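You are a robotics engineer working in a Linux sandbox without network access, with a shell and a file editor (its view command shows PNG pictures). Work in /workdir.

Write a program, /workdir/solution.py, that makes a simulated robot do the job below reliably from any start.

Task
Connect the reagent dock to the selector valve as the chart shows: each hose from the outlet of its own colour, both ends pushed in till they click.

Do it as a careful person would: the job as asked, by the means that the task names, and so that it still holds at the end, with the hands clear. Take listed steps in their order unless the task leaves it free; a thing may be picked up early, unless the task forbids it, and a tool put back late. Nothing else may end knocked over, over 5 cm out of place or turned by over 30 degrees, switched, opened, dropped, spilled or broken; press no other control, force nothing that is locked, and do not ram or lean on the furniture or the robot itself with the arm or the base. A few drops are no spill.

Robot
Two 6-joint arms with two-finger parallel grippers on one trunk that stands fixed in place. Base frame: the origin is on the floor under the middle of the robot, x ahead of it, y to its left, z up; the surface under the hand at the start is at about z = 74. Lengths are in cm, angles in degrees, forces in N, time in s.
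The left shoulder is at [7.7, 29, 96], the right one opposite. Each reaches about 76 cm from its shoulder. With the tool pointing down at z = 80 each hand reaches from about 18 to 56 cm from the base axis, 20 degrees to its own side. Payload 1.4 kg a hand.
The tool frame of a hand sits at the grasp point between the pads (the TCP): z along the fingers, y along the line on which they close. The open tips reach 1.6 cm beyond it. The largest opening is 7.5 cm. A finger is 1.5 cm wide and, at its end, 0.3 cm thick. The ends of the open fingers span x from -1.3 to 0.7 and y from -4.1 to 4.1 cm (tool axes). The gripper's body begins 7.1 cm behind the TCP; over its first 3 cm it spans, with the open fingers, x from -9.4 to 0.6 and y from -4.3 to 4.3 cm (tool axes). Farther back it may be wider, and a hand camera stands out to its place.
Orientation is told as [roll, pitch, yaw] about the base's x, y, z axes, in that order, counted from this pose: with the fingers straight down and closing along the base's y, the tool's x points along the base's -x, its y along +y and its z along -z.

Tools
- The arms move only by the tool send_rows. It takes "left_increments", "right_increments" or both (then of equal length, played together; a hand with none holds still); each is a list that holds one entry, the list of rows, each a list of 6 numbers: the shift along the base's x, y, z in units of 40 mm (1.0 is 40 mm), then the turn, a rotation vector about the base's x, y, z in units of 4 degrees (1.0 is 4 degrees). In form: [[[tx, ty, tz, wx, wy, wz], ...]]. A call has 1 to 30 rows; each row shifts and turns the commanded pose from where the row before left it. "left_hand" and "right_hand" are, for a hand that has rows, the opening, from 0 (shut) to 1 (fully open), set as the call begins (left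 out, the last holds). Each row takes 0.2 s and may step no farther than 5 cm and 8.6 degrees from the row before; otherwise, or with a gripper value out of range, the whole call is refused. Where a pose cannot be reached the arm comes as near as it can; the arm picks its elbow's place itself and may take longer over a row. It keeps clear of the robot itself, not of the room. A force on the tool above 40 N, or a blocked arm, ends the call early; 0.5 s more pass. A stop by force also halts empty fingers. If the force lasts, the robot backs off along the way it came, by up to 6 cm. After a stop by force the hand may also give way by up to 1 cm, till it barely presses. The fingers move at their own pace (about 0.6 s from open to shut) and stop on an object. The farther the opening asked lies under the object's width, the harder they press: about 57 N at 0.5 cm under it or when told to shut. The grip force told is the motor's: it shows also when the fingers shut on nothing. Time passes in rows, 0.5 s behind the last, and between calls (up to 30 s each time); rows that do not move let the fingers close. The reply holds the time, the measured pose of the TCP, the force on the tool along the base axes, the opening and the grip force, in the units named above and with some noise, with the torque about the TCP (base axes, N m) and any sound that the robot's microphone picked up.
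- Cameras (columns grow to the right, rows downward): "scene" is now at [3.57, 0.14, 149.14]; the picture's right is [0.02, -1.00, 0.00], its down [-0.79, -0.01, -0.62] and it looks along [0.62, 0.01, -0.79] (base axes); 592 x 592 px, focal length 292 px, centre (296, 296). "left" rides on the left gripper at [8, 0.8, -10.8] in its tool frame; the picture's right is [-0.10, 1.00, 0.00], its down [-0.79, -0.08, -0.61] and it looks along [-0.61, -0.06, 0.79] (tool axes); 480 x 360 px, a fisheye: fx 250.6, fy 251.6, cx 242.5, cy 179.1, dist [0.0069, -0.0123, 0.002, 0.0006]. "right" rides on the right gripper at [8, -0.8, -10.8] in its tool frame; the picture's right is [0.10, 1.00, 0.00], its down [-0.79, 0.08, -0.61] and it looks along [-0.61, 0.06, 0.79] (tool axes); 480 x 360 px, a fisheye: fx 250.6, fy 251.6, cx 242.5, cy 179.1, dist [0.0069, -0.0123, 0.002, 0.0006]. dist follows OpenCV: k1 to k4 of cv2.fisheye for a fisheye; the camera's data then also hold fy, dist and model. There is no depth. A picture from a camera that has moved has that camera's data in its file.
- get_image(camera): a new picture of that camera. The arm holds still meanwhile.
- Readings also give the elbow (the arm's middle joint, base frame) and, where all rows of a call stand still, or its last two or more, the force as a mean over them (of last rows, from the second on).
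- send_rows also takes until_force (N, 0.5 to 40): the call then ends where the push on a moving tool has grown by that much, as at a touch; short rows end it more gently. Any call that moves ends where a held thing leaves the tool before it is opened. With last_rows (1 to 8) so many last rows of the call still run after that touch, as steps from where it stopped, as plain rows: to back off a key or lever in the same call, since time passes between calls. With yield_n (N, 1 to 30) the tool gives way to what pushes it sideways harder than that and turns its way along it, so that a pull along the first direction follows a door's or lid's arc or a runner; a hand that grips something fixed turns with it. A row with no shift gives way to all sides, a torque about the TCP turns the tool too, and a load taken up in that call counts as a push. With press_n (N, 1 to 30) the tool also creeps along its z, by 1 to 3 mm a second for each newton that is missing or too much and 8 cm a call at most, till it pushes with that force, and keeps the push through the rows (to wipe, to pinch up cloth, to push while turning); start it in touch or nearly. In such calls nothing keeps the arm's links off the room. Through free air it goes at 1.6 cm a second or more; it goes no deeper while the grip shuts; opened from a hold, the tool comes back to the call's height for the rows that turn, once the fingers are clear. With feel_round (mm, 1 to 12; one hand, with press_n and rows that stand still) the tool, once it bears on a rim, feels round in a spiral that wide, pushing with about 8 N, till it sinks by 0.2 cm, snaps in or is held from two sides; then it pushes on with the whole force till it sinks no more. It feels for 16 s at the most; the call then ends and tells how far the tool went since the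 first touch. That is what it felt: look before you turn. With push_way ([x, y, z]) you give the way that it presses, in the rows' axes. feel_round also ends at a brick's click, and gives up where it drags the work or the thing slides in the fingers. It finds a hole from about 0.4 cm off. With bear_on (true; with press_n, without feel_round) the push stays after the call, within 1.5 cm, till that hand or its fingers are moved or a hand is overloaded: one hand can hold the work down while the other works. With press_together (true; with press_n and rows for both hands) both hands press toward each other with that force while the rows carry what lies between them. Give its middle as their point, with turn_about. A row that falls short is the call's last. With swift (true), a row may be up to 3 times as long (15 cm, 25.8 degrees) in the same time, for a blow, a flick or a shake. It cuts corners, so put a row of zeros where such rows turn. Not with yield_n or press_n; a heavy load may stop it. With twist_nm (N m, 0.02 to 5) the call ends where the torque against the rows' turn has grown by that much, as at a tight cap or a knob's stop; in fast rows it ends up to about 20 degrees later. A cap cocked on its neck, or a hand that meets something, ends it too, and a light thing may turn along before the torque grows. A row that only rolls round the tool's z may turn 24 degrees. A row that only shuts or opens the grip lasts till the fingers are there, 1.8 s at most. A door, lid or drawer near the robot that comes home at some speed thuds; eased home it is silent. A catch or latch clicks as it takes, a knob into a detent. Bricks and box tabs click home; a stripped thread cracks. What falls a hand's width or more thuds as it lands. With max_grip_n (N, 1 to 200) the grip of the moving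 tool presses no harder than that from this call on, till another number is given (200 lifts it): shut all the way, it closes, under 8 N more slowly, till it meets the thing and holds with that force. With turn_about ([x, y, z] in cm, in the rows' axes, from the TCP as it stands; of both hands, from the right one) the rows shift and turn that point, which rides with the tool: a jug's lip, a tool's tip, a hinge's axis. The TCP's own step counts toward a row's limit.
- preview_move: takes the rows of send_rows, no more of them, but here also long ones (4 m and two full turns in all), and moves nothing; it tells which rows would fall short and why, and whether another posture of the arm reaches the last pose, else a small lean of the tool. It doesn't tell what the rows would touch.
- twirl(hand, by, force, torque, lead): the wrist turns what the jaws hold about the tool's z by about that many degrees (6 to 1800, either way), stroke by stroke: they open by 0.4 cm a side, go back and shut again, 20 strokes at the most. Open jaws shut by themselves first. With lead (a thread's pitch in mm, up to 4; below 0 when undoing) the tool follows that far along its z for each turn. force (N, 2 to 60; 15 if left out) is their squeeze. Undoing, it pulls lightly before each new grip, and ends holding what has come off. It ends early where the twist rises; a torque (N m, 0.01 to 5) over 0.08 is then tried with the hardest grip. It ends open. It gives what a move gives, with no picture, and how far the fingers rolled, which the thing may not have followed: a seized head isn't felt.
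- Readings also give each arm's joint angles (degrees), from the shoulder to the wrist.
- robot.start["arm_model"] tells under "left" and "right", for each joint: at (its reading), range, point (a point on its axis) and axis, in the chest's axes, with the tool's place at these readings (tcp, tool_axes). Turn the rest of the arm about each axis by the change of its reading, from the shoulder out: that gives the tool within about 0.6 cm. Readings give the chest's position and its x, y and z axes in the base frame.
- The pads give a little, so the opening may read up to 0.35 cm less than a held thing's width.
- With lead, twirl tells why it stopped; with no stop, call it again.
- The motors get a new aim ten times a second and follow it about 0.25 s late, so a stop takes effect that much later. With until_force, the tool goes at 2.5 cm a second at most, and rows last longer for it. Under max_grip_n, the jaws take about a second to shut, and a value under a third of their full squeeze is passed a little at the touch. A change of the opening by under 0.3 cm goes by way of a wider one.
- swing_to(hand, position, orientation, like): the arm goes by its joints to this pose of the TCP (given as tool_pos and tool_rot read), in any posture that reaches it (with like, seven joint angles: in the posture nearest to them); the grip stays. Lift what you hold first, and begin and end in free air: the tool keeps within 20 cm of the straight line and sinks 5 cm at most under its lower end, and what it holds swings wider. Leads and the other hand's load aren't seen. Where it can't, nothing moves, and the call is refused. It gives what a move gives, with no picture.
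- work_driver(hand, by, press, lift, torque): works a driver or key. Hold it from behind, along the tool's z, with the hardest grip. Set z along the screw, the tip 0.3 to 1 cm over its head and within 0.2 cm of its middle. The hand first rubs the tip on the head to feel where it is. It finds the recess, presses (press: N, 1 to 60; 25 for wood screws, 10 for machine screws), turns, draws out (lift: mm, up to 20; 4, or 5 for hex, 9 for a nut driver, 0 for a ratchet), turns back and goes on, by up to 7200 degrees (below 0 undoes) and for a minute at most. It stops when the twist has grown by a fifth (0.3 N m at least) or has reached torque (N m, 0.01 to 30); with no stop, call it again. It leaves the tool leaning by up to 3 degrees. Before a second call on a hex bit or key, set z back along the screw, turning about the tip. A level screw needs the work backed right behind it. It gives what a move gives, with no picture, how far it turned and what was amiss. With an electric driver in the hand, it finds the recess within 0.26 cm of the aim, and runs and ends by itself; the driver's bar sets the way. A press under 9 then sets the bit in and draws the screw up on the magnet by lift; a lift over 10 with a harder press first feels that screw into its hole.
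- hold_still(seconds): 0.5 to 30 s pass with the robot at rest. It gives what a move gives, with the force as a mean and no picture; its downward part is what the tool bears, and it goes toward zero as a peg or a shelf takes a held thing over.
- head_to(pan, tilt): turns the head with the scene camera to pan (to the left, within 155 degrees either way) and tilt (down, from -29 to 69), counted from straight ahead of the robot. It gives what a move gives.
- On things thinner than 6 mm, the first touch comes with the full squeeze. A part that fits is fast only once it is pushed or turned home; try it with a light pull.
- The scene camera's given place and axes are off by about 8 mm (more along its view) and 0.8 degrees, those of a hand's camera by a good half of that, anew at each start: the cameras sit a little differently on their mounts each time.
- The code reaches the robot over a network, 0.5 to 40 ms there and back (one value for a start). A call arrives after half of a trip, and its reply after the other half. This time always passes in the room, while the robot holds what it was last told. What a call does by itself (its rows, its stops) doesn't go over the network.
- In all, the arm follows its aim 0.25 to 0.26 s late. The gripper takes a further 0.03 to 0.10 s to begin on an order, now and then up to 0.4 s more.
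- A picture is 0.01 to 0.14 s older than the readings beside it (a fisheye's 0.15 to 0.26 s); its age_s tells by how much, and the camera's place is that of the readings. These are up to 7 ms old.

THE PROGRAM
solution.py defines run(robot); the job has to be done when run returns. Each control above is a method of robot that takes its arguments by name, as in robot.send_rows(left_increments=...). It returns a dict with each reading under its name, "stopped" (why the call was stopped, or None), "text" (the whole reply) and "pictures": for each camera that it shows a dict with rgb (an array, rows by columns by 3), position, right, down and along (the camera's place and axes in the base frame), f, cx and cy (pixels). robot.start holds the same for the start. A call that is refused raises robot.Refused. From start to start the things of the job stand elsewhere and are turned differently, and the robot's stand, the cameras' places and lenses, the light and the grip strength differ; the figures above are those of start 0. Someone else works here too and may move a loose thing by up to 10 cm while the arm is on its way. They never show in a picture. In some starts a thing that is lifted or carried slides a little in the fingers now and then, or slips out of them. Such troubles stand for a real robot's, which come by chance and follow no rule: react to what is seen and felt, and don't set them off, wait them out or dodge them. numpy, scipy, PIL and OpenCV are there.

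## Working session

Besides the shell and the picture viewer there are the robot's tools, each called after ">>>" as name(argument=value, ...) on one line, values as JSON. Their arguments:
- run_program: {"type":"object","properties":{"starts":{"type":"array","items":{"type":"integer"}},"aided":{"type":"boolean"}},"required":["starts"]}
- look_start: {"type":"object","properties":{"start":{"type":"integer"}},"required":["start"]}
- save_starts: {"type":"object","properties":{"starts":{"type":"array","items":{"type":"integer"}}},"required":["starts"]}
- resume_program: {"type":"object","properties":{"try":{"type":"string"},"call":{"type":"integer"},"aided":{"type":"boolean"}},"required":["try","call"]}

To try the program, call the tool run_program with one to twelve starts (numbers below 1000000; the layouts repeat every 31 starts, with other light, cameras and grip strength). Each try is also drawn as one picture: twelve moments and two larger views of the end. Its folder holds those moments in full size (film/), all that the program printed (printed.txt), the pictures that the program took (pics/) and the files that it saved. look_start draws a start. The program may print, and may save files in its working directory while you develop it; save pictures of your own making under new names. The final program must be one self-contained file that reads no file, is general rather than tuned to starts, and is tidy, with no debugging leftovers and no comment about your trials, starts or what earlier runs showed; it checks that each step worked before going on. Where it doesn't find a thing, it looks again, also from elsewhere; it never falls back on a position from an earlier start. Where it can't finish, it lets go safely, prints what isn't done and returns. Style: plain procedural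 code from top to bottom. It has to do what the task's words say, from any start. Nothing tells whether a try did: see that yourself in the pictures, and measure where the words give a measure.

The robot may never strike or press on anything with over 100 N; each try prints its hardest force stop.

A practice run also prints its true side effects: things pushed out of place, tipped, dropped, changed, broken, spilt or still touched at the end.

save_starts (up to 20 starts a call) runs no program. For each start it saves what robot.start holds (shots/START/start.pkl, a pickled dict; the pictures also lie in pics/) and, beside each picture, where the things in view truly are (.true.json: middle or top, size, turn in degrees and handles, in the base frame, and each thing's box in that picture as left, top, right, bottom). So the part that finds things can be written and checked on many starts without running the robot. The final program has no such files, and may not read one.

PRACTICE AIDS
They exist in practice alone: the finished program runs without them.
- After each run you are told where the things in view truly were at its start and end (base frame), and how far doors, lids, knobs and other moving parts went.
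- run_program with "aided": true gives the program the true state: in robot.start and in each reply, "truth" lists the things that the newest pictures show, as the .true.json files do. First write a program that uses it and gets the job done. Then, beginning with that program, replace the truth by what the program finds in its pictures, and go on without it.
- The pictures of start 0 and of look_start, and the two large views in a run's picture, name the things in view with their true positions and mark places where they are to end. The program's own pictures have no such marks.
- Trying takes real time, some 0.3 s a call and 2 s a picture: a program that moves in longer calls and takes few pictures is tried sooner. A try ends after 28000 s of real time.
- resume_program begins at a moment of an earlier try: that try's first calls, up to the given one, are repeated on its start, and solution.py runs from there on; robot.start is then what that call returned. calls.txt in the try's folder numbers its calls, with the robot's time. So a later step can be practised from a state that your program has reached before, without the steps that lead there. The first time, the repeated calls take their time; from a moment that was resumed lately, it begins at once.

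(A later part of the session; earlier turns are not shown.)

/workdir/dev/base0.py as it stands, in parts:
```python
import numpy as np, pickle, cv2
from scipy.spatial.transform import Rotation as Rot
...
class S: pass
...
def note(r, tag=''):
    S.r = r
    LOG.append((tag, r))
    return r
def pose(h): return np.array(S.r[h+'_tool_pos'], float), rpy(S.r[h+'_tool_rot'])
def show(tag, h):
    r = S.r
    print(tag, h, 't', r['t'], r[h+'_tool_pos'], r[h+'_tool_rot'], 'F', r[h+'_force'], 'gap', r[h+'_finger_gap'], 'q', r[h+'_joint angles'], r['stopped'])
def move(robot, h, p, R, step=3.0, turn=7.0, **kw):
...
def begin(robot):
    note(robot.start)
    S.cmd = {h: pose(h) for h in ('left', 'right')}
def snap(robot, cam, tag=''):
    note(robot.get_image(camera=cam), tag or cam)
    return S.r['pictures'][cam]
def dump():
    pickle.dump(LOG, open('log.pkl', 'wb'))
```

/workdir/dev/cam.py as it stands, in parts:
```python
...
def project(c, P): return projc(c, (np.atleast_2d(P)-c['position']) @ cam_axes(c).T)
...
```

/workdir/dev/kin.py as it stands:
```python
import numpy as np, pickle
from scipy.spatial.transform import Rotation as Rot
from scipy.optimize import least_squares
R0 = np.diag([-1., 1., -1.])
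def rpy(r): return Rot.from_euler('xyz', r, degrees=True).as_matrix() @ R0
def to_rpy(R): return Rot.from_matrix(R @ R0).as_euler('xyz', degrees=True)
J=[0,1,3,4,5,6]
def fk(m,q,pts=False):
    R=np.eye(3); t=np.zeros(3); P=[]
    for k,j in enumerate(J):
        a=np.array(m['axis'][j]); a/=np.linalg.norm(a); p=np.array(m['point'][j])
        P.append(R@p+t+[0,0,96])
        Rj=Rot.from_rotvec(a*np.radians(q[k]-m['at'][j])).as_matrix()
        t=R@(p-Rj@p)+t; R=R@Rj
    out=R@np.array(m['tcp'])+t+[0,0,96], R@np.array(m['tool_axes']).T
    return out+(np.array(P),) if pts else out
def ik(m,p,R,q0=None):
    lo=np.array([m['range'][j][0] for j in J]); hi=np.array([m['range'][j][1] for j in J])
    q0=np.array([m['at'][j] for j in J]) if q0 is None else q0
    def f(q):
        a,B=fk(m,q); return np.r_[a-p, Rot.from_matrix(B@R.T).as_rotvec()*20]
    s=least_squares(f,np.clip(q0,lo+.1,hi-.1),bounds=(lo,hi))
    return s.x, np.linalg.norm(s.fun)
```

>>> run_program(starts=[0], aided=true)

```text
start 0: the program ran to its end; ended at 18 s after 14 calls; force stops 0; side effects: none; picture: runs/005_start0/film.png
truly, at the start (base frame, cm): blue hose middle [32.1, -3.8, 74.4]; blue coupling middle [29.7, 22.5, 74.7], turned -12.0 degrees; blue coupling middle [34.5, -30.3, 74.6], turned -11.0 degrees; green hose middle [45.4, -6.1, 74.3]; green coupling middle [42.5, 20.5, 74.7], turned 2.0 degrees; green coupling middle [48.5, -32.6, 74.6], turned -5.0 degrees; red hose middle [32.3, 6.8, 74.3]; red coupling middle [32.2, 33.8, 74.7], turned 10.0 degrees; red coupling middle [29.7, -20.0, 74.6], turned 1.0 degrees; purple hose middle [45.0, 3.2, 74.3]; purple coupling middle [45.2, 30.5, 74.7], turned 0.0 degrees; purple coupling middle [44.0,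 -23.9, 74.6], turned -2.0 degrees; orange hose middle [40.0, 11.6, 74.3]; orange coupling middle [39.5, 38.9, 74.7], turned 2.0 degrees; orange coupling middle [41.0, -15.6, 74.6], turned 2.0 degrees; reagent dock middle [59.0, 19.1, 77.3], turned -88.0 degrees
truly, at the end (base frame, cm): blue hose middle [32.1, -3.8, 74.4]; blue coupling middle [29.7, 22.5, 74.7], turned -12.0 degrees; blue coupling middle [34.5, -30.3, 74.6], turned -11.0 degrees; green hose middle [45.4, -6.1, 74.3]; green coupling middle [42.5, 20.5, 74.7], turned 2.0 degrees; green coupling middle [48.5, -32.6, 74.6], turned -5.0 degrees; red hose middle [32.3, 6.8, 74.3]; red coupling middle [32.2, 33.8, 74.7], turned 10.0 degrees; red coupling middle [29.7, -20.0, 74.6], turned 1.0 degrees; purple hose middle [45.0, 3.2, 74.3]; purple coupling middle [45.2, 30.5, 74.7], turned 0.0 degrees; purple coupling middle [44.0, -23.9, 74.6], turned -2.0 degrees; orange hose middle [40.0, 11.6, 74.3]; orange coupling middle [39.5, 38.9, 74.7], turned 2.0 degrees; orange coupling middle [41.0, -15.6, 74.6], turned 2.0 degrees; reagent dock middle [59.0, 19.1, 77.3], turned -88.0 degrees
move right t 0.9 [35.26, -14.53, 100.05] [1.3, -1.6, -1.0] F [-9.0, -2.2, -4.4] gap 7.52 q [24.4, 20.3, 0.0, 75.6, 82.0, 89.5, 25.4] None
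move left t 2.7 [40.97, 17.9, 88.37] [0.3, 0.8, 0.5] F [-10.3, 2.1, -1.1] gap 1.48 q [17.1, 34.4, 0.0, 81.9, 64.6, 90.1, 17.5] None
move right t 5.8 [42.14, 2.06, 90.61] [0.8, -43.6, 76.7] F [-1.3, -1.4, 2.6] gap 7.52 q [34.8, 26.4, 0.0, 95.5, 23.3, 62.0, -33.2] None
move right t 8.9 [35.08, -14.51, 100.17] [1.8, -1.4, 1.9] F [-7.4, -3.5, -3.3] gap 7.52 q [24.6, 20.3, 0.0, 75.5, 82.3, 88.9, 22.6] None
move left t 12.7 [29.01, 22.15, 85.25] [-2.5, 34.3, -101.3] F [5.6, -6.3, -4.0] gap 3.4 q [44.4, 25.6, 0.0, 119.0, 58.0, 116.6, -50.7] None
move left t 13.9 [29.28, 21.88, 79.47] [-0.7, 33.3, -101.1] F [0.4, 0.5, 2.8] gap 3.4 q [44.7, 34.0, 0.0, 122.3, 44.3, 116.8, -51.3] None
move left t 14.7 [29.8, 21.69, 78.7] [0.7, 33.4, -101.5] F [1.3, 0.1, 3.7] gap 3.4 q [44.7, 35.2, 0.0, 122.6, 41.3, 117.9, -52.2] None
move left t 15.4 [29.77, 21.83, 78.57] [0.8, 33.8, -101.7] F [1.1, -0.4, 4.0] gap 3.4 q [44.8, 35.5, 0.0, 122.9, 40.9, 118.3, -52.3] None
move right t 18.3 [37.68, -1.57, 89.19] [1.3, -17.1, 71.1] F [-0.1, 1.1, 3.9] gap 7.52 q [41.0, 31.0, 0.0, 84.4, 50.3, 80.4, -29.1] None
```

```bash
cd /workdir; cat > dev/mont.py <<'EOF'
import sys,glob,cv2,numpy as np,os
# mont.py out cols scale files...
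out,cols,sc=sys.argv[1],int(sys.argv[2]),float(sys.argv[3])
ims=[]
for f in sys.argv[4:]:
    a=cv2.imread(f)
    if a.shape[0]==592: a=a[110:470,56:536]
    elif a.shape[:2]!=(360,480): a=cv2.resize(a,(480,360))
    g=float(os.environ.get('G','1'))
    a=(255*(a/255.)**g).astype(np.uint8)
    a=cv2.resize(a,None,fx=sc,fy=sc,interpolation=cv2.INTER_CUBIC)
    cv2.putText(a,os.path.basename(f)[:-4],(4,14),0,.5,(0,255,255),1)
    ims.append(a)
while len(ims)%cols: ims.append(np.zeros_like(ims[0]))
cv2.imwrite(out,np.vstack([np.hstack(ims[i:i+cols]) for i in range(0,len(ims),cols)]))
EOF
ls runs/005_start0/pics/*.png; G=0.7 python3 dev/mont.py v/a.png 2 1.5 $(ls runs/005_start0/pics/*.png | tail -n +4)
```

```text
runs/005_start0/pics/000_left.png
runs/005_start0/pics/000_right.png
runs/005_start0/pics/000_scene.png
runs/005_start0/pics/005_right.png
runs/005_start0/pics/006_left.png
runs/005_start0/pics/010_left.png
runs/005_start0/pics/014_left.png
runs/005_start0/pics/017_right.png
```

View /workdir/v/a.png

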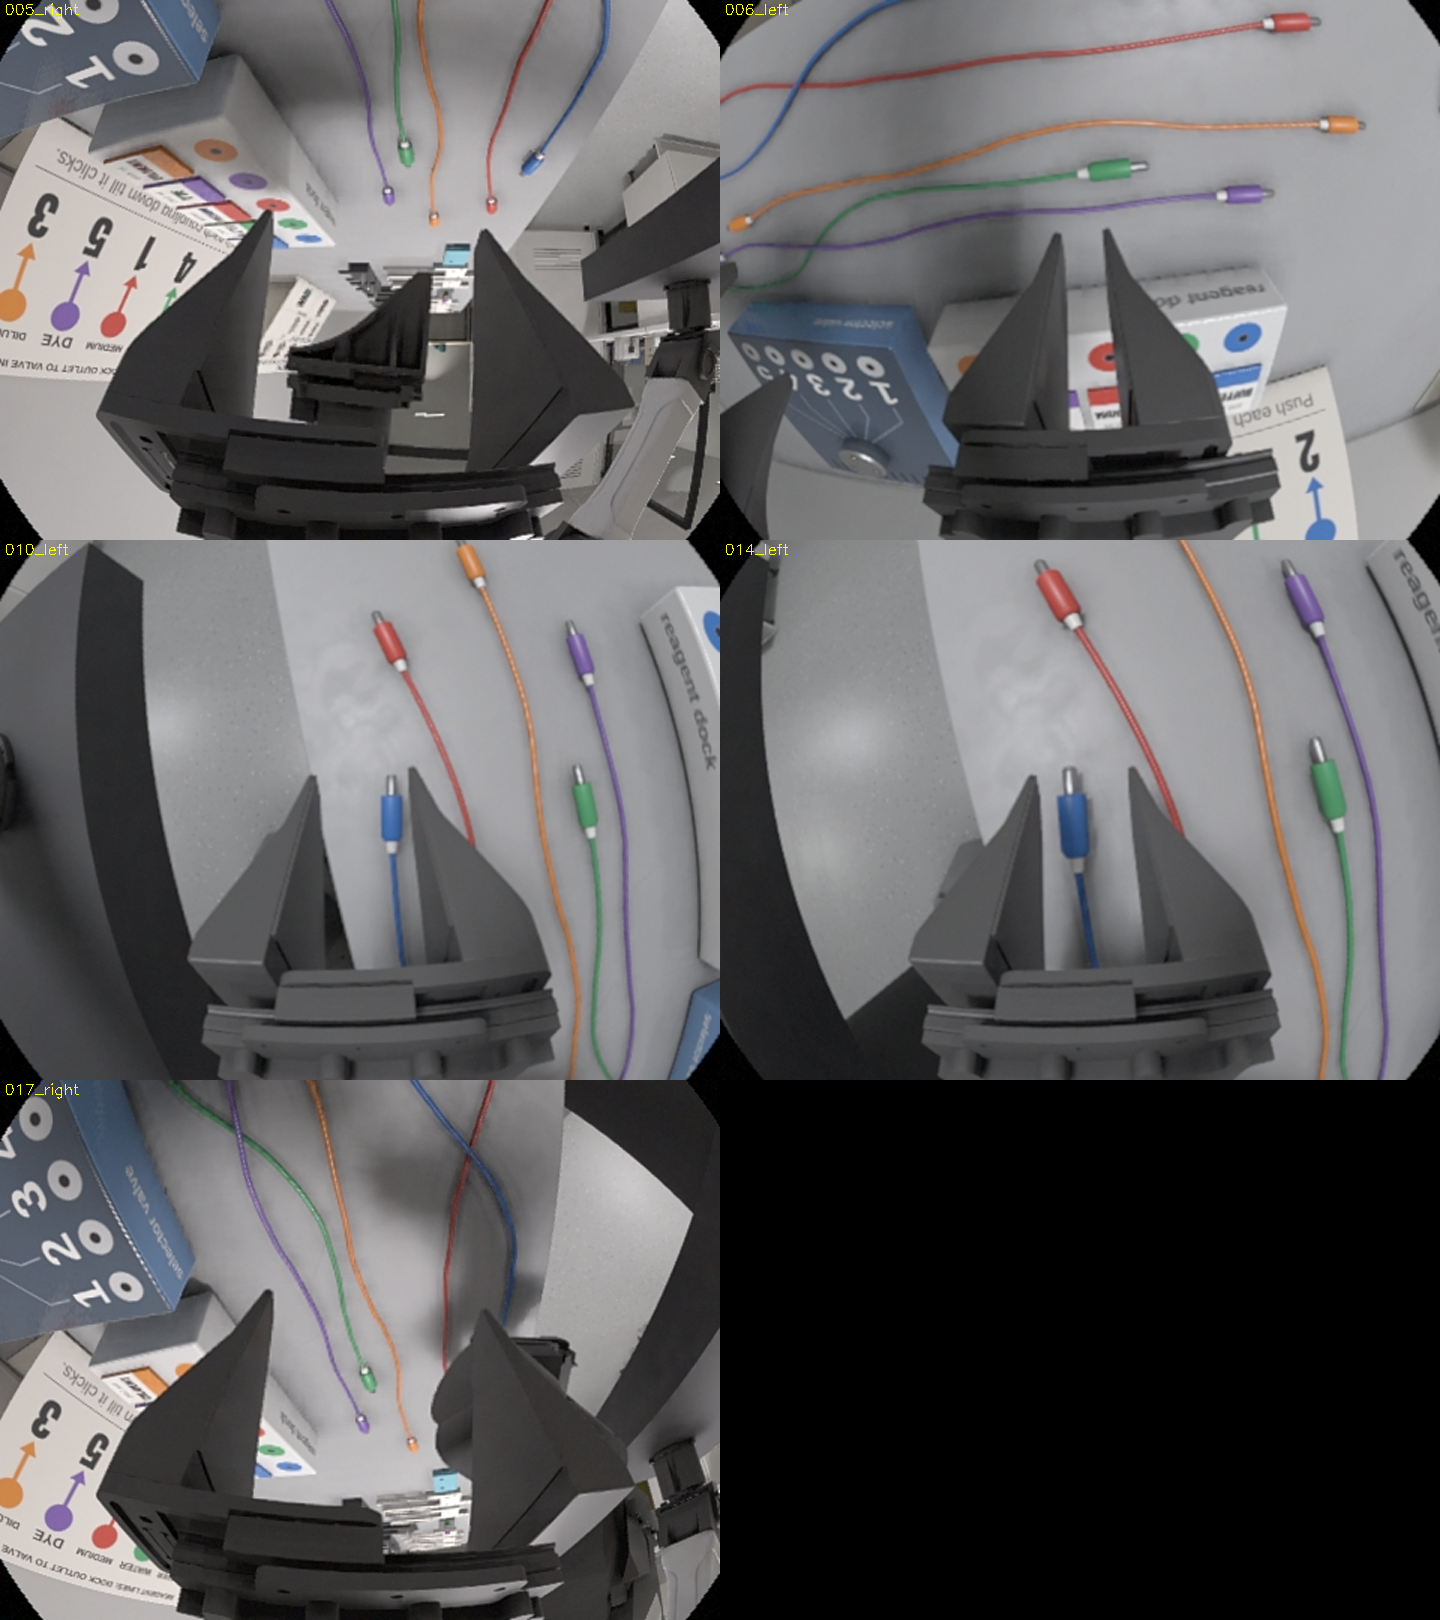

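```bash
cd /workdir; python3 -c "
import sys; sys.path.insert(0,'dev')
from cam import *
from kin import *
import cv2
np.set_printoptions(precision=2,suppress=True,linewidth=200)
L=pickle.load(open('runs/005_start0/log.pkl','rb'))
for i,(t,r) in enumerate(L): print(i,t,r.get('left_tool_pos'),r.get('left_tool_rot'))
c=L[4][1]['pictures']['right']; r=L[3][1]
p=np.array(r['left_tool_pos']);R=rpy(r['left_tool_rot'])
# rectify onto tool plane y=-0.9
xs=np.arange(-13,13,.025); zs=np.arange(-16,5,.025)
X,Z=np.meshgrid(xs,zs); P=np.stack([X.ravel(),np.full(X.size,-0.9),Z.ravel()],1)@R.T+p
uv=project(c,P).reshape(*X.shape,2).astype(np.float32)
a=cv2.remap((255*(c['rgb']/255.)**.5).astype(np.uint8),uv[...,0],uv[...,1],cv2.INTER_CUBIC)[...,::-1].copy()
for x in range(-13,13): cv2.line(a,(int((x+13)*40),0),(int((x+13)*40),840),(0,255,255) if x==0 else (0,90,0),1)
for z in range(-16,5): cv2.line(a,(0,int((z+16)*40)),(1040,int((z+16)*40)),(0,255,255) if z==0 else (0,90,0),1)
cv2.imwrite('v/a.png',a)
"
```

```text
0  [30.45, 13.89, 98.21] [-0.5, -0.5, -0.8]
1  [30.46, 13.9, 98.21] [-0.5, -0.6, -0.8]
2  [40.97, 17.9, 88.37] [0.3, 0.8, 0.5]
3  [41.14, 17.89, 88.43] [0.3, 0.5, 0.2]
4 right None None
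5 left None None
6  [41.18, 17.89, 88.44] [0.2, 0.4, 0.2]
7  [29.01, 22.15, 85.25] [-2.5, 34.3, -101.3]
8 left None None
9  [29.28, 21.88, 79.47] [-0.7, 33.3, -101.1]
10  [29.8, 21.69, 78.7] [0.7, 33.4, -101.5]
11  [29.77, 21.83, 78.57] [0.8, 33.8, -101.7]
12 left None None
13  [29.73, 21.87, 78.56] [0.8, 33.9, -101.8]
14 right None None
```

View /workdir/v/a.png

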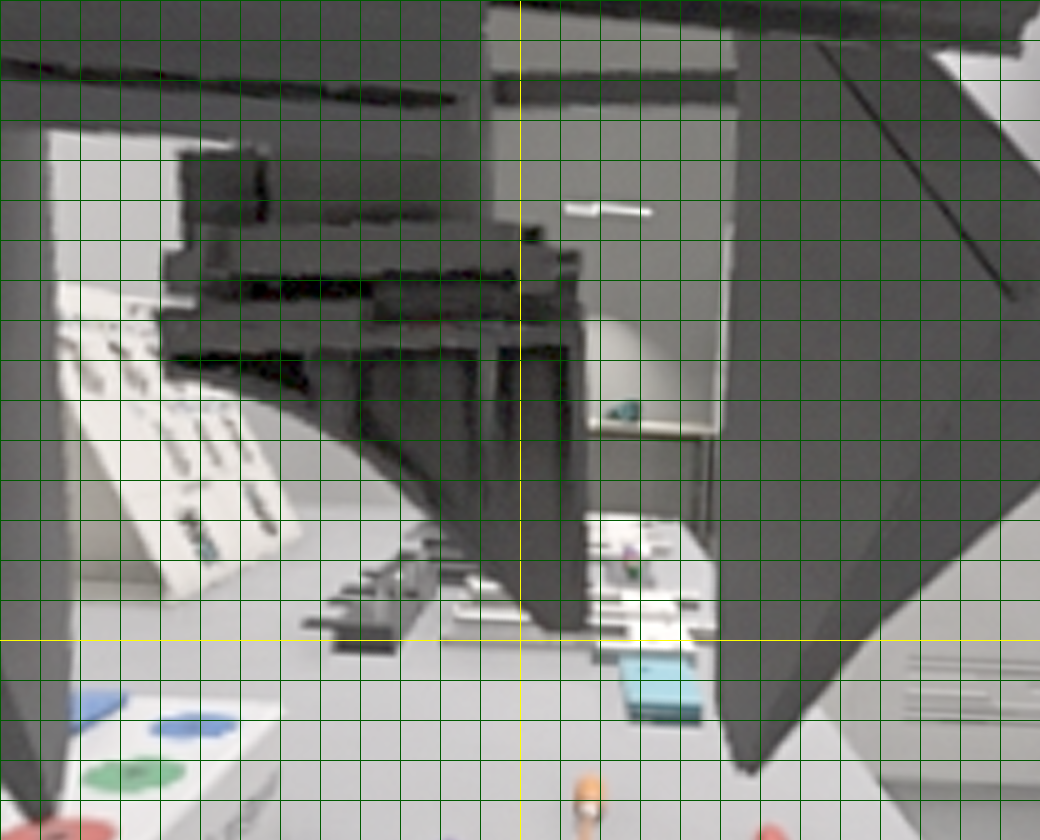

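```bash
cd /workdir; cat >> dev/base0.py <<'EOF'
def settle(robot, h, p, R, n=2):
    for i in range(n):
        pm, Rm = pose(h)
        pc, Rc = S.cmd[h]
        move(robot, h, pc + (np.array(p)-pm), R @ Rm.T @ Rc)
def truth(name, near=None):
    ts = [t for t in S.r['truth'] if t['name']==name]
    if near is not None: ts.sort(key=lambda t: np.linalg.norm(np.array(t['centre'])-near))
    return ts
EOF
cat dev/base0.py > solution.py; cat >> solution.py <<'EOF'
def run(robot):
    begin(robot)
    move(robot, 'right', [35, -15, 100], rpy([0,0,0]))
    a=27
    R = rpy([0,a,78-180])
    G = np.array([0.1,0,0.9])
    c = np.array([29.7,22.5,74.7]) - 0.5*np.array([np.cos(np.radians(78)), np.sin(np.radians(78)),0])
    p = c - R@G
    move(robot, 'left', p+[0,0,10], R, left_hand=0.45)
    snap(robot, 'left')
    move(robot, 'left', p+[0,0,3], R)
    settle(robot, 'left', p+[0,0,3], R)
    snap(robot, 'left')
    for i in range(10):
        move(robot, 'left', S.cmd['left'][0]-[0,0,0.5], R=S.cmd['left'][1])
        if S.r['left_force'][2] > 12: break
    snap(robot, 'left')
    note(robot.send_rows(left_increments=[[[0]*6]*4], left_hand=0)); show('shut','left')
    snap(robot, 'left'); print(truth('blue coupling'))
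    move(robot, 'left', p+[0,0,10], R)
    snap(robot, 'left'); print(truth('blue coupling'))
    R = rpy([0,a-90,2])
    port = np.array([59.0-3.95-0.37, 19.1+10.6-0.14, 79])
    p = port + [0,0,3] - R@G
    move(robot, 'left', p+[-8,0,8], R)
    snap(robot, 'left'); print(truth('blue coupling'))
    move(robot, 'left', p+[0,0,4], R)
    settle(robot, 'left', p+[0,0,4], R)
    snap(robot, 'left'); print(truth('blue coupling'))
    settle(robot, 'left', p+[0,0,1.5], R)
    snap(robot, 'left'); print(truth('blue coupling'))
    move(robot, 'right', [52, 14, 90], rpy([0,-35,75]))
    snap(robot, 'right'); print(truth('blue coupling'))
    snap(robot, 'scene')
    dump()
EOF
```

```text
(no output)
```

>>> run_program(starts=[0], aided=true)

```text
start 0: the program crashed; ended at 24 s after 27 calls; force stops 0; side effects: line blue hose a is still touched; picture: runs/006_start0/film.png
truly, at the start (base frame, cm): blue hose middle [32.1, -3.8, 74.4]; blue coupling middle [29.7, 22.5, 74.7], turned -12.0 degrees; blue coupling middle [34.5, -30.3, 74.6], turned -11.0 degrees; green hose middle [45.4, -6.1, 74.3]; green coupling middle [42.5, 20.5, 74.7], turned 2.0 degrees; green coupling middle [48.5, -32.6, 74.6], turned -5.0 degrees; red hose middle [32.3, 6.8, 74.3]; red coupling middle [32.2, 33.8, 74.7], turned 10.0 degrees; red coupling middle [29.7, -20.0, 74.6], turned 1.0 degrees; purple hose middle [45.0, 3.2, 74.3]; purple coupling middle [45.2, 30.5, 74.7], turned 0.0 degrees; purple coupling middle [44.0, -23.9, 74.6], turned -2.0 degrees; orange hose middle [40.0, 11.6, 74.3]; orange coupling middle [39.5, 38.9, 74.7], turned 2.0 degrees; orange coupling middle [41.0, -15.6, 74.6], turned 2.0 degrees; reagent dock middle [59.0, 19.1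, 77.3], turned -88.0 degrees
truly, at the end (base frame, cm): blue hose middle [48.1, 10.9, 81.3]; blue coupling middle [55.3, 29.4, 85.5], turned 157.0 degrees; blue coupling middle [37.0, -12.0, 74.6], turned 161.0 degrees; green hose middle [45.4, -6.1, 74.3]; green coupling middle [42.5, 20.5, 74.7], turned 2.0 degrees; green coupling middle [48.5, -32.6, 74.6], turned -5.0 degrees; red hose middle [32.3, 6.8, 74.3]; red coupling middle [32.2, 33.8, 74.7], turned 11.0 degrees; red coupling middle [29.7, -20.0, 74.6], turned 1.0 degrees; purple hose middle [45.0, 3.2, 74.3]; purple coupling middle [45.2, 30.5, 74.7], turned 0.0 degrees; purple coupling middle [44.0, -23.9, 74.6], turned -2.0 degrees; orange hose middle [40.0, 11.6, 74.3]; orange coupling middle [39.5, 38.9, 74.7], turned 3.0 degrees; orange coupling middle [41.0, -15.6, 74.6], turned 2.0 degrees; reagent dock middle [59.0, 19.1, 77.3], turned -88.0 degrees
9] gap 1.19 q [44.2, 39.3, 0.0, 125.2, 31.0, 116.7, -56.3] None
[{'name': 'blue coupling', 'centre': [30.8, 22.3, 74.7], 'size': [1.4, 1.4, 4.9], 'yaw': -17.0, 'tilt': 91, 'foot_top_z': [73.7, 75.6]}, {'name': 'blue coupling', 'centre': [34.5, -30.3, 74.6], 'size': [1.4, 1.4, 4.9], 'yaw': -11.0, 'tilt': 90, 'foot_top_z': [73.7, 75.6]}]
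move left t 16.7 [29.55, 21.48, 84.92] [-0.7, 28.2, -103.8] F [0.0, -0.3, -4.1] gap 1.19 q [43.6, 21.0, 0.0, 122.2, 52.5, 113.8, -56.7] None
[{'name': 'blue coupling', 'centre': [30.0, 22.0, 84.0], 'size': [1.4, 1.4, 4.9], 'yaw': -10.0, 'tilt': 88, 'foot_top_z': [83.0, 85.0]}, {'name': 'blue coupling', 'centre': [34.6, -30.1, 74.6], 'size': [1.4, 1.4, 4.9], 'yaw': -5.0, 'tilt': 90, 'foot_top_z': [73.7, 75.6]}]
move left t 21.3 [46.09, 29.01, 91.32] [1.6, -63.0, -1.3] F [-0.3, -0.8, 5.2] gap 1.19 q [2.4, -1.3, 0.0, 145.2, -26.9, 92.6, 0.5] None
[{'name': 'blue coupling', 'centre': [47.5, 28.8, 90.2], 'size': [1.4, 1.4, 4.9], 'yaw': 156.0, 'tilt': 2, 'foot_top_z': [87.8, 92.7]}, {'name': 'blue coupling', 'centre': [37.0, -12.4, 74.6], 'size': [1.4, 1.4, 4.9], 'yaw': 161.0, 'tilt': 90, 'foot_top_z': [73.7, 75.6]}]
move left t 22.4 [53.02, 28.86, 86.24] [0.9, -61.4, -0.3] F [-6.9, -1.1, 2.1] gap 1.19 q [2.2, 21.1, 0.0, 131.7, -34.2, 92.6, 0.9] None
move left t 23.1 [53.86, 29.59, 86.47] [0.0, -62.7, 1.9] F [-7.9, -0.6, 3.3] gap 1.19 q [1.3, 22.2, 0.0, 130.5, -35.4, 92.8, 1.5] None
move left t 23.8 [53.99, 29.59, 86.55] [-0.3, -63.2, 2.1] F [-7.7, -0.5, 2.5] gap 1.19 q [1.3, 22.4, 0.0, 130.5, -36.0, 92.8, 1.6] None
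[{'name': 'blue coupling', 'centre': [55.3, 29.4, 85.5], 'size': [1.4, 1.4, 4.9], 'yaw': 157.0, 'tilt': 1, 'foot_top_z': [83.1, 88.0]}, {'name': 'blue coupling', 'centre': [37.0, -12.0, 74.6], 'size': [1.4, 1.4, 4.9], 'yaw': 161.0, 'tilt': 90, 'foot_top_z': [73.7, 75.6]}]
Traceback (most recent call last):
  File "solution.py", line 71, in run
    settle(robot, 'left', p+[0,0,1.5], R)
    ~~~~~~^^^^^^^^^^^^^^^^^^^^^^^^^^^^^^^
  File "solution.py", line 35, in settle
    pm, Rm = pose(h)
             ~~~~^^^
  File "solution.py", line 12, in pose
    def pose(h): return np.array(S.r[h+'_tool_pos'], float), rpy(S.r[h+'_tool_rot'])
                                 ~~~^^^^^^^^^^^^^^^
KeyError: 'left_tool_pos'
```

```bash
cd /workdir; d=$(ls -d runs/* | tail -1); cut -c1-260 $d/printed.txt; G=0.7 python3 dev/mont.py v/a.png 3 1.2 $(ls $d/pics/*.png | tail -n +5)
```

```text
move right t 0.9 [35.26, -14.53, 100.05] [1.3, -1.6, -1.0] F [-9.0, -2.2, -4.4] gap 7.52 q [24.4, 20.3, 0.0, 75.6, 82.0, 89.5, 25.4] None
move left t 4.5 [28.9, 21.85, 85.59] [-1.3, 26.8, -99.7] F [4.0, -2.2, 0.7] gap 3.4 q [42.4, 19.7, 0.0, 121.4, 55.2, 111.6, -53.9] None
move left t 5.6 [29.3, 21.58, 79.16] [-0.4, 26.4, -100.9] F [0.2, -0.3, 3.8] gap 3.4 q [42.6, 29.6, 0.0, 125.5, 39.8, 112.0, -55.3] None
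move left t 6.3 [29.67, 21.48, 78.37] [0.9, 26.4, -101.2] F [0.1, 0.7, 4.6] gap 3.4 q [42.7, 30.8, 0.0, 126.1, 36.9, 112.8, -55.9] None
move left t 7.0 [29.56, 21.47, 78.21] [0.5, 27.0, -101.9] F [-0.8, 2.1, 3.4] gap 3.4 q [43.2, 31.4, 0.0, 126.1, 36.8, 113.2, -56.0] None
move left t 7.7 [29.37, 21.61, 77.88] [-0.2, 27.5, -102.4] F [-1.0, 3.0, 3.8] gap 3.4 q [43.3, 32.3, 0.0, 126.1, 36.8, 113.2, -55.9] None
move left t 8.5 [29.27, 21.67, 77.43] [-0.6, 27.7, -102.6] F [-1.4, 2.6, 2.7] gap 3.4 q [43.3, 33.3, 0.0, 126.1, 36.2, 113.2, -56.0] None
move left t 9.2 [29.23, 21.71, 76.86] [-0.8, 27.8, -102.8] F [-0.6, 2.6, 3.2] gap 3.4 q [43.3, 34.5, 0.0, 126.1, 35.2, 113.2, -56.0] None
move left t 9.9 [29.34, 21.63, 76.39] [-0.7, 27.7, -102.9] F [-2.1, 2.1, 3.1] gap 3.4 q [43.3, 35.3, 0.0, 126.1, 34.0, 113.2, -56.2] None
move left t 10.6 [29.29, 21.64, 75.92] [-0.8, 27.7, -103.0] F [-1.1, 2.2, 4.4] gap 3.4 q [43.4, 36.4, 0.0, 126.1, 33.1, 113.2, -56.2] None
move left t 11.3 [29.26, 21.67, 75.5] [-0.9, 27.8, -103.0] F [-2.5, 2.4, 6.1] gap 3.42 q [43.4, 37.2, 0.0, 126.1, 32.4, 113.3, -56.2] None
move left t 12.0 [29.3, 21.75, 75.45] [-0.8, 28.5, -103.4] F [-6.0, 4.2, 9.7] gap 3.4 q [43.6, 37.7, 0.0, 126.1, 32.2, 113.9, -56.2] None
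move left t 12.8 [29.33, 21.77, 75.36] [-0.6, 29.2, -103.8] F [-5.7, 1.4, 11.9] gap 3.37 q [43.9, 38.1, 0.0, 126.1, 32.0, 114.6, -56.2] None
move left t 13.5 [29.33, 21.74, 75.3] [-0.7, 30.0, -104.4] F [-5.7, 0.7, 15.4] gap 3.38 q [44.3, 38.7, 0.0, 125.9, 32.1, 115.3, -56.1] None
shut left t 15.0 [30.12, 21.51, 75.21] [1.2, 30.6, -103.9] F [-3.0, -0.6, 10.9] gap 1.19 q [44.2, 39.3, 0.0, 125.2, 31.0, 116.7, -56.3] None
[{'name': 'blue coupling', 'centre': [30.8, 22.3, 74.7], 'size': [1.4, 1.4, 4.9], 'yaw': -17.0, 'tilt': 91, 'foot_top_z': [73.7, 75.6]}, {'name': 'blue coupling', 'centre': [34.5, -30.3, 74.6], 'size': [1.4, 1.4, 4.9], 'yaw': -11.0, 'tilt': 90, 'foot_top_z': [
move left t 16.7 [29.55, 21.48, 84.92] [-0.7, 28.2, -103.8] F [0.0, -0.3, -4.1] gap 1.19 q [43.6, 21.0, 0.0, 122.2, 52.5, 113.8, -56.7] None
[{'name': 'blue coupling', 'centre': [30.0, 22.0, 84.0], 'size': [1.4, 1.4, 4.9], 'yaw': -10.0, 'tilt': 88, 'foot_top_z': [83.0, 85.0]}, {'name': 'blue coupling', 'centre': [34.6, -30.1, 74.6], 'size': [1.4, 1.4, 4.9], 'yaw': -5.0, 'tilt': 90, 'foot_top_z': [7
move left t 21.3 [46.09, 29.01, 91.32] [1.6, -63.0, -1.3] F [-0.3, -0.8, 5.2] gap 1.19 q [2.4, -1.3, 0.0, 145.2, -26.9, 92.6, 0.5] None
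[{'name': 'blue coupling', 'centre': [47.5, 28.8, 90.2], 'size': [1.4, 1.4, 4.9], 'yaw': 156.0, 'tilt': 2, 'foot_top_z': [87.8, 92.7]}, {'name': 'blue coupling', 'centre': [37.0, -12.4, 74.6], 'size': [1.4, 1.4, 4.9], 'yaw': 161.0, 'tilt': 90, 'foot_top_z': [7
move left t 22.4 [53.02, 28.86, 86.24] [0.9, -61.4, -0.3] F [-6.9, -1.1, 2.1] gap 1.19 q [2.2, 21.1, 0.0, 131.7, -34.2, 92.6, 0.9] None
move left t 23.1 [53.86, 29.59, 86.47] [0.0, -62.7, 1.9] F [-7.9, -0.6, 3.3] gap 1.19 q [1.3, 22.2, 0.0, 130.5, -35.4, 92.8, 1.5] None
move left t 23.8 [53.99, 29.59, 86.55] [-0.3, -63.2, 2.1] F [-7.7, -0.5, 2.5] gap 1.19 q [1.3, 22.4, 0.0, 130.5, -36.0, 92.8, 1.6] None
[{'name': 'blue coupling', 'centre': [55.3, 29.4, 85.5], 'size': [1.4, 1.4, 4.9], 'yaw': 157.0, 'tilt': 1, 'foot_top_z': [83.1, 88.0]}, {'name': 'blue coupling', 'centre': [37.0, -12.0, 74.6], 'size': [1.4, 1.4, 4.9], 'yaw': 161.0, 'tilt': 90, 'foot_top_z': [7
Traceback (most recent call last):
  File "solution.py", line 71, in run
    settle(robot, 'left', p+[0,0,1.5], R)
    ~~~~~~^^^^^^^^^^^^^^^^^^^^^^^^^^^^^^^
  File "solution.py", line 35, in settle
    pm, Rm = pose(h)
             ~~~~^^^
  File "solution.py", line 12, in pose
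    def pose(h): return np.array(S.r[h+'_tool_pos'], float), rpy(S.r[h+'_tool_rot'])
                                 ~~~^^^^^^^^^^^^^^^
KeyError: 'left_tool_pos'
```

View /workdir/v/a.png

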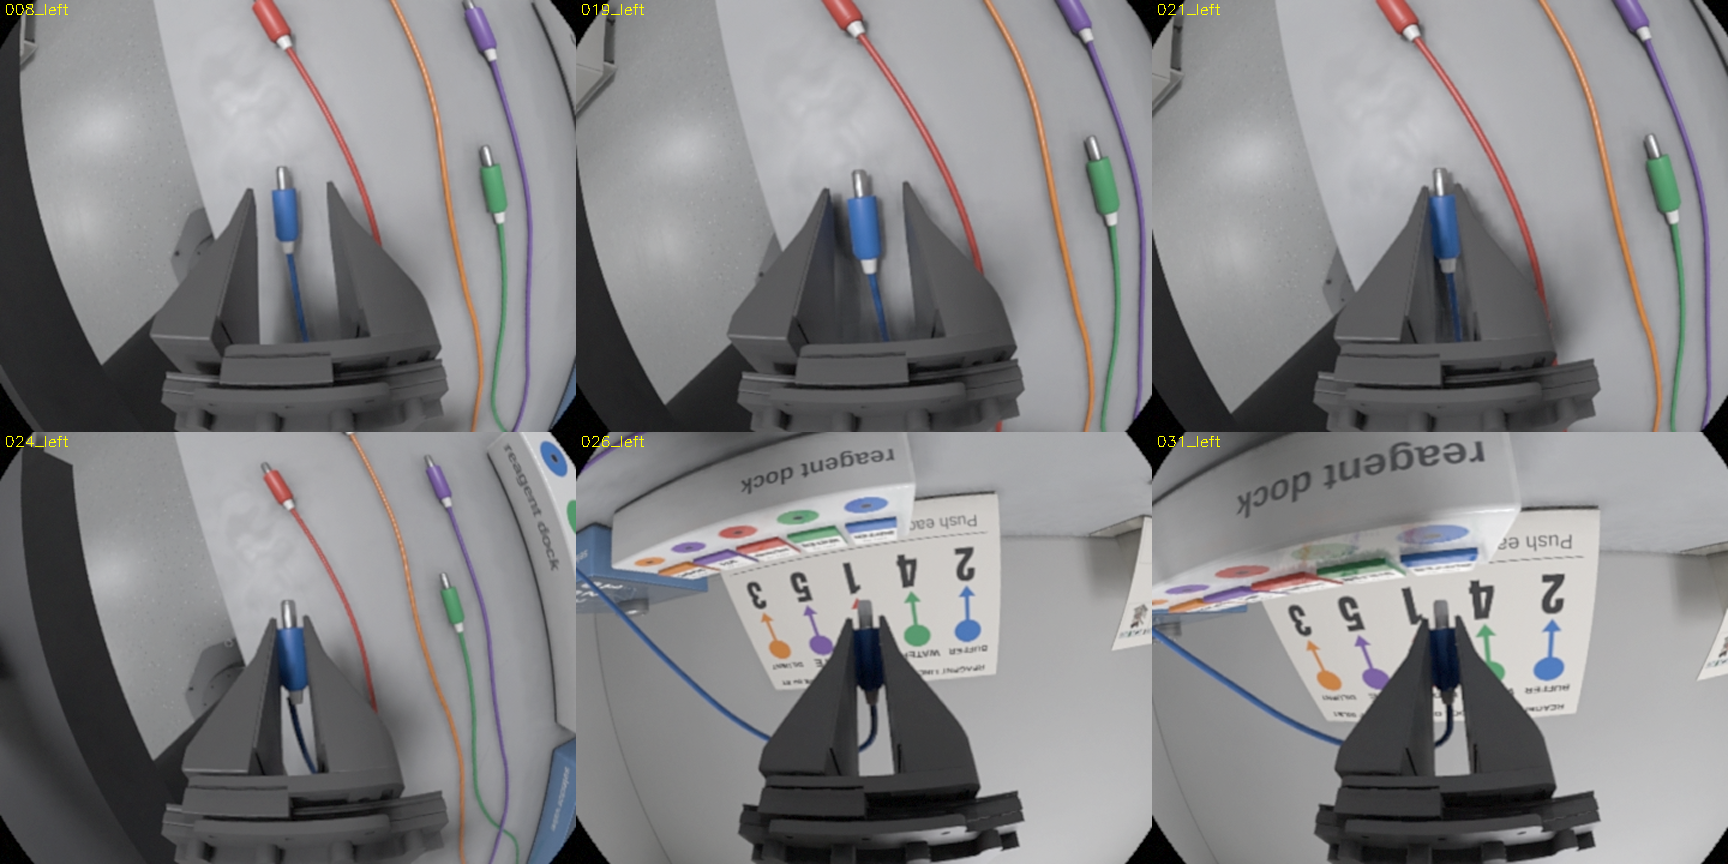

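```bash
cd /workdir; python3 - <<'EOF'
s=open('dev/base0.py').read()
s=s.replace("    S.r = r\n","    S.r = {**getattr(S,'r',{}), **r}\n")
s=s.replace("import numpy as np, pickle, cv2","import numpy as np, pickle, cv2, time\nT0=time.time()")
s=s.replace("print(tag, h, 't'","print('%.0f'%(time.time()-T0), tag, h, 't'")
s=s.replace("    return ts\n","    return [(t['centre'],t['yaw'],t['tilt']) for t in ts]\n")
open('dev/base0.py','w').write(s)
EOF
cat dev/base0.py > solution.py; cat >> solution.py <<'EOF'
def run(robot):
    begin(robot)
    move(robot, 'right', [40, -10, 100], rpy([0,0,0]))
    a=27
    R = rpy([0,a,78-180])
    G = np.array([0.1,0,0.9])
    c = np.array([29.2,22.5,74.7]) - 1.5*np.array([np.cos(np.radians(78)), np.sin(np.radians(78)),0])
    p = c - R@G
    move(robot, 'left', p+[0,0,5], R, left_hand=0.45)
    settle(robot, 'left', p+[0,0,3], R, 1)
    move(robot, 'left', S.cmd['left'][0]-[0,0,4], R=S.cmd['left'][1], step=0.5, until_force=5)
    print(S.r['text'][:300])
    snap(robot, 'left')
    note(robot.send_rows(left_increments=[[[0]*6]*4], left_hand=0)); show('shut','left')
    S.cmd['left'] = pose('left')
    move(robot, 'left', p+[0,0,10], R)
    R = rpy([0,a-90,2])
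    port = np.array([59.0-3.95-0.37, 19.1+10.6-0.14, 79])
    p = port + [0,0,4] - R@G
    move(robot, 'left', p+[-5,0,6], R)
    settle(robot, 'left', p+[0,0,2], R)
    snap(robot, 'left'); print(truth('blue coupling'))
    move(robot, 'right', [52, 14, 90], rpy([0,-35,75]))
    snap(robot, 'right'); print(truth('blue coupling'))
    snap(robot, 'scene')
    move(robot, 'right', [54, 12, 95], rpy([0,-15,75]))
    snap(robot, 'right'); print(truth('blue coupling'))
    show('end','right')
    dump()
EOF
```

```text
(no output)
```

>>> run_program(starts=[0], aided=true)

```text
start 0: the program ran to its end; ended at 20 s after 16 calls; force stops 0; side effects: line blue hose a is still touched; picture: runs/007_start0/film.png
truly, at the start (base frame, cm): blue hose middle [32.1, -3.8, 74.4]; blue coupling middle [29.7, 22.5, 74.7], turned -12.0 degrees; blue coupling middle [34.5, -30.3, 74.6], turned -11.0 degrees; green hose middle [45.4, -6.1, 74.3]; green coupling middle [42.5, 20.5, 74.7], turned 2.0 degrees; green coupling middle [48.5, -32.6, 74.6], turned -5.0 degrees; red hose middle [32.3, 6.8, 74.3]; red coupling middle [32.2, 33.8, 74.7], turned 10.0 degrees; red coupling middle [29.7, -20.0, 74.6], turned 1.0 degrees; purple hose middle [45.0, 3.2, 74.3]; purple coupling middle [45.2, 30.5, 74.7], turned 0.0 degrees; purple coupling middle [44.0, -23.9, 74.6], turned -2.0 degrees; orange hose middle [40.0, 11.6, 74.3]; orange coupling middle [39.5, 38.9, 74.7], turned 2.0 degrees; orange coupling middle [41.0, -15.6, 74.6], turned 2.0 degrees; reagent dock middle [59.0, 19.1, 77.3], turned -88.0 degrees
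truly, at the end (base frame, cm): blue hose middle [47.9, 10.7, 80.5]; blue coupling middle [55.5, 29.8, 83.5], turned 162.0 degrees; blue coupling middle [36.5, -12.5, 74.6], turned 161.0 degrees; green hose middle [45.4, -6.1, 74.3]; green coupling middle [42.5, 20.5, 74.7], turned 2.0 degrees; green coupling middle [48.5, -32.6, 74.6], turned -5.0 degrees; red hose middle [32.3, 6.9, 74.3]; red coupling middle [32.2, 33.8, 74.7], turned 11.0 degrees; red coupling middle [29.7, -20.0, 74.6], turned 1.0 degrees; purple hose middle [45.0, 3.2, 74.3]; purple coupling middle [45.2, 30.5, 74.7], turned 0.0 degrees; orange hose middle [40.0, 11.6, 74.3]; orange coupling middle [39.5, 38.9, 74.7], turned 3.0 degrees; reagent dock middle [59.0, 19.1, 77.3], turned -88.0 degrees; line chart middle [80.6, 26.2, 87.3], turned -82.0 degrees; selector valve middle [65.2, -11.0, 78.2], turned -96.0 degrees
2 move right t 1.4 [37.59, -10.45, 99.77] [1.3, -1.3, -0.1] F [-11.5, -3.9, -5.5] gap 7.52 q [28.3, 30.8, 0.0, 61.0, 86.4, 89.5, 28.4] None
6 move left t 4.9 [28.4, 20.52, 81.21] [0.1, 26.1, -99.2] F [1.5, 0.7, 4.2] gap 3.4 q [45.0, 26.5, 0.0, 123.8, 45.7, 110.9, -51.3] None
6 move left t 5.6 [28.78, 20.76, 78.29] [-0.7, 27.4, -102.9] F [1.4, -0.7, 3.1] gap 3.4 q [45.3, 32.0, 0.0, 125.3, 38.8, 112.4, -54.2] None
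9 move left t 7.8 [29.01, 20.6, 75.53] [-0.3, 28.1, -103.9] F [-0.2, 0.2, 1.5] gap 3.43 q [45.7, 37.7, 0.0, 125.3, 33.0, 113.5, -54.8] stopped in row 8 (left hand): the force on the tool changed by as much as was asked; the commanded pose now lies on the row's line, as far along as the tool got
t: 7.8
left_tool_pos: [29.01, 20.6, 75.53]
left_tool_rot: [-0.3, 28.1, -103.9]
left_force: [-0.2, 0.2, 1.5]
left_torque: [0.01, -0.06, 0.03]
left_finger_gap: 3.43
left_finger_force: 0.1
left_joint angles: [45.7, 37.7, 0.0, 125.3, 33.0, 113.5, -54.8]
left_elbow: [18.62, 16.94, 116.99]
right_tool_pos:
14 shut left t 9.3 [29.03, 20.57, 75.53] [-0.2, 28.1, -104.0] F [-0.8, 1.0, 0.4] gap 1.17 q [45.8, 37.7, 0.0, 125.3, 32.9, 113.5, -54.9] None
18 move left t 10.6 [29.14, 20.66, 84.57] [0.4, 27.5, -103.5] F [-0.1, 0.5, -4.2] gap 1.17 q [45.3, 21.1, 0.0, 122.5, 51.3, 113.3, -55.1] None
34 move left t 15.0 [49.09, 28.85, 90.05] [3.7, -63.0, -3.3] F [0.0, -1.3, 4.9] gap 1.17 q [2.8, 7.3, 0.0, 139.8, -30.1, 93.2, -0.3] None
37 move left t 16.1 [53.05, 29.35, 84.67] [-0.3, -61.8, 2.4] F [-7.0, -1.5, 4.0] gap 1.17 q [1.8, 24.3, 0.0, 132.6, -38.5, 93.4, 2.0] None
40 move left t 16.9 [53.98, 29.85, 85.52] [-0.6, -63.3, 3.3] F [-7.7, -0.7, 3.7] gap 1.17 q [1.1, 24.4, 0.0, 131.1, -38.7, 93.4, 2.0] None
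[([55.4, 29.7, 83.5], 162.0, 1), ([36.7, -12.7, 74.7], 161.0, 90)]
45 move right t 19.6 [48.87, 10.33, 92.21] [3.0, -34.3, 62.7] F [-6.8, -6.5, -1.5] gap 7.52 q [40.3, 65.4, 0.0, 20.5, 62.9, 74.8, -19.0] None
[([55.5, 29.8, 83.5], 162.0, 1), ([36.5, -12.5, 74.6], 161.0, 90)]
49 move right t 20.3 [48.55, 10.09, 91.75] [3.5, -33.1, 63.0] F [-5.5, -6.0, -0.4] gap 7.52 q [40.4, 65.8, 0.0, 20.3, 64.0, 74.5, -19.5] None
[([55.5, 29.8, 83.5], 162.0, 1), ([36.5, -12.5, 74.6], 161.0, 90)]
50 end right t 20.3 [48.55, 10.09, 91.75] [3.5, -33.1, 63.0] F [-5.5, -6.0, -0.4] gap 7.52 q [40.4, 65.8, 0.0, 20.3, 64.0, 74.5, -19.5] None
```

```bash
cd /workdir; d=$(ls -d runs/* | tail -1); G=0.7 python3 dev/mont.py v/a.png 3 1.2 $(ls $d/pics/*.png | tail -n +4)
```

```text
(no output)
```

View /workdir/v/a.png

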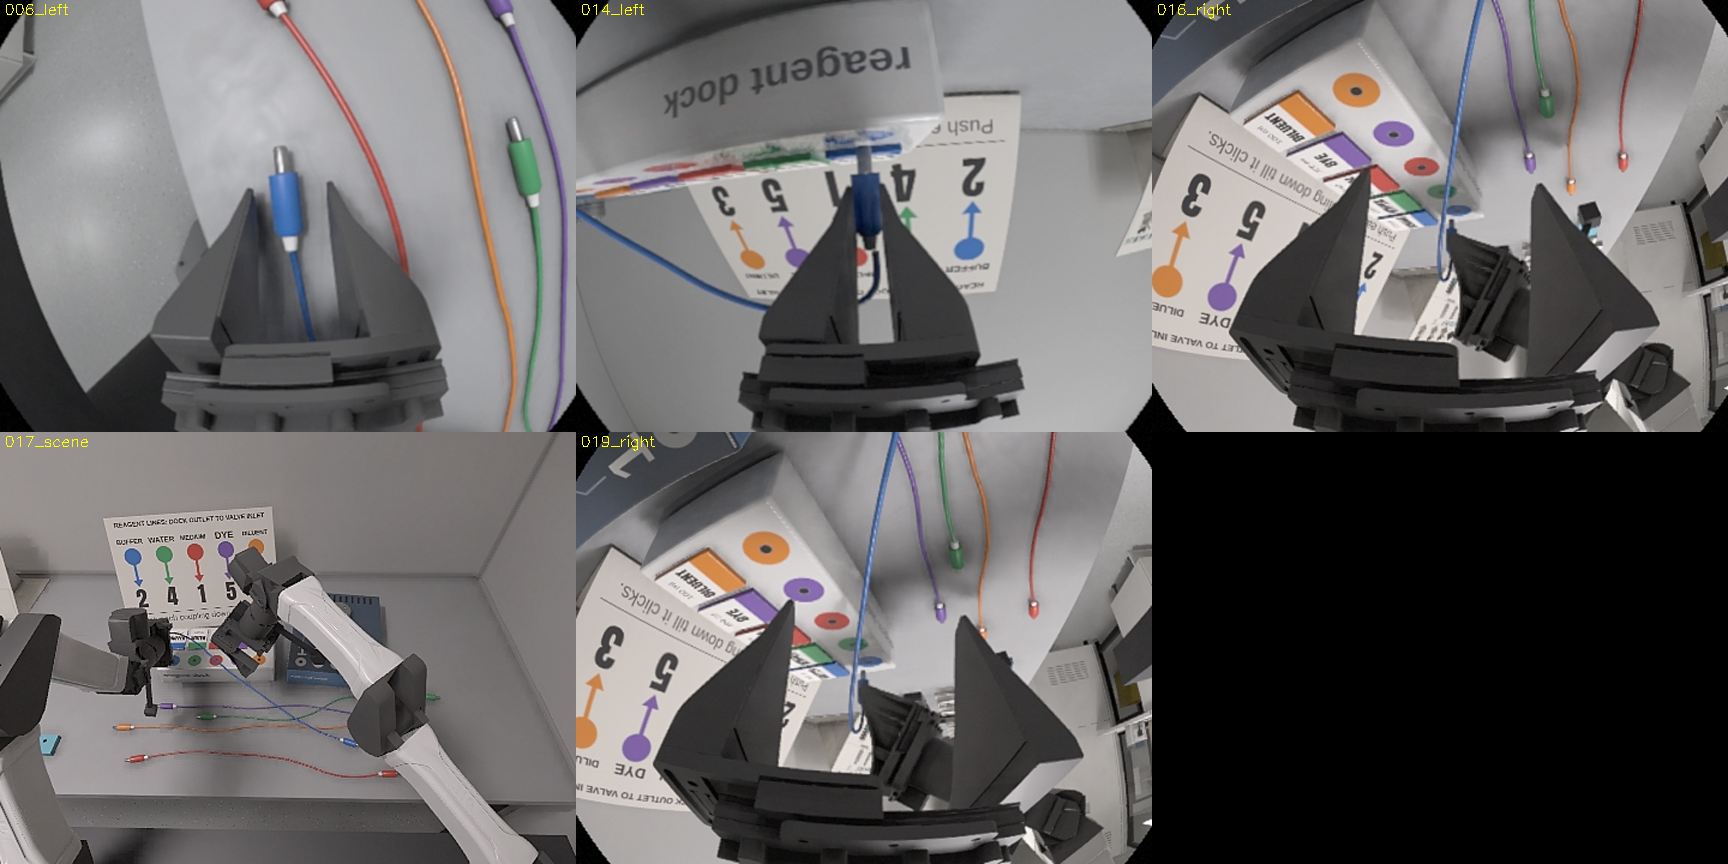

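```bash
cd /workdir; cat runs/007_start0/calls.txt; cat dev/base0.py > solution.py; cat >> solution.py <<'EOF'
def run(robot):
    begin(robot)
    print(S.r.keys())
    note(robot.hold_still(seconds=0.5))
    S.cmd = {h: pose(h) for h in ('left', 'right')}
    p, R = pose('left')
    settle(robot, 'left', p+[-0.8,-0.2,-1.3], R, 3)
    snap(robot, 'right'); print(truth('blue coupling')[0])
    for i in range(12):
        move(robot, 'left', S.cmd['left'][0]-[0,0,0.4], R=S.cmd['left'][1])
        print(truth('blue coupling')[:1], [k for k in S.r if 'sound' in k or 'hear' in k], S.r['text'].split('\n')[-1])
        if S.r['left_force'][2] > 32 or 'click' in S.r['text']: break
    print(S.r['text'])
    snap(robot, 'left'); print(truth('blue coupling')[0])
    snap(robot, 'right'); print(truth('blue coupling')[0])
    dump()
EOF
```

```text
1 1.4 s send_rows
2 4.9 s send_rows
3 5.6 s send_rows
4 7.8 s send_rows
5 7.8 s get_image
6 9.3 s send_rows
7 10.6 s send_rows
8 15.0 s send_rows
9 16.1 s send_rows
10 16.9 s send_rows
11 16.9 s get_image
12 19.6 s send_rows
13 19.6 s get_image
14 19.6 s get_image
15 20.3 s send_rows
16 20.3 s get_image
```

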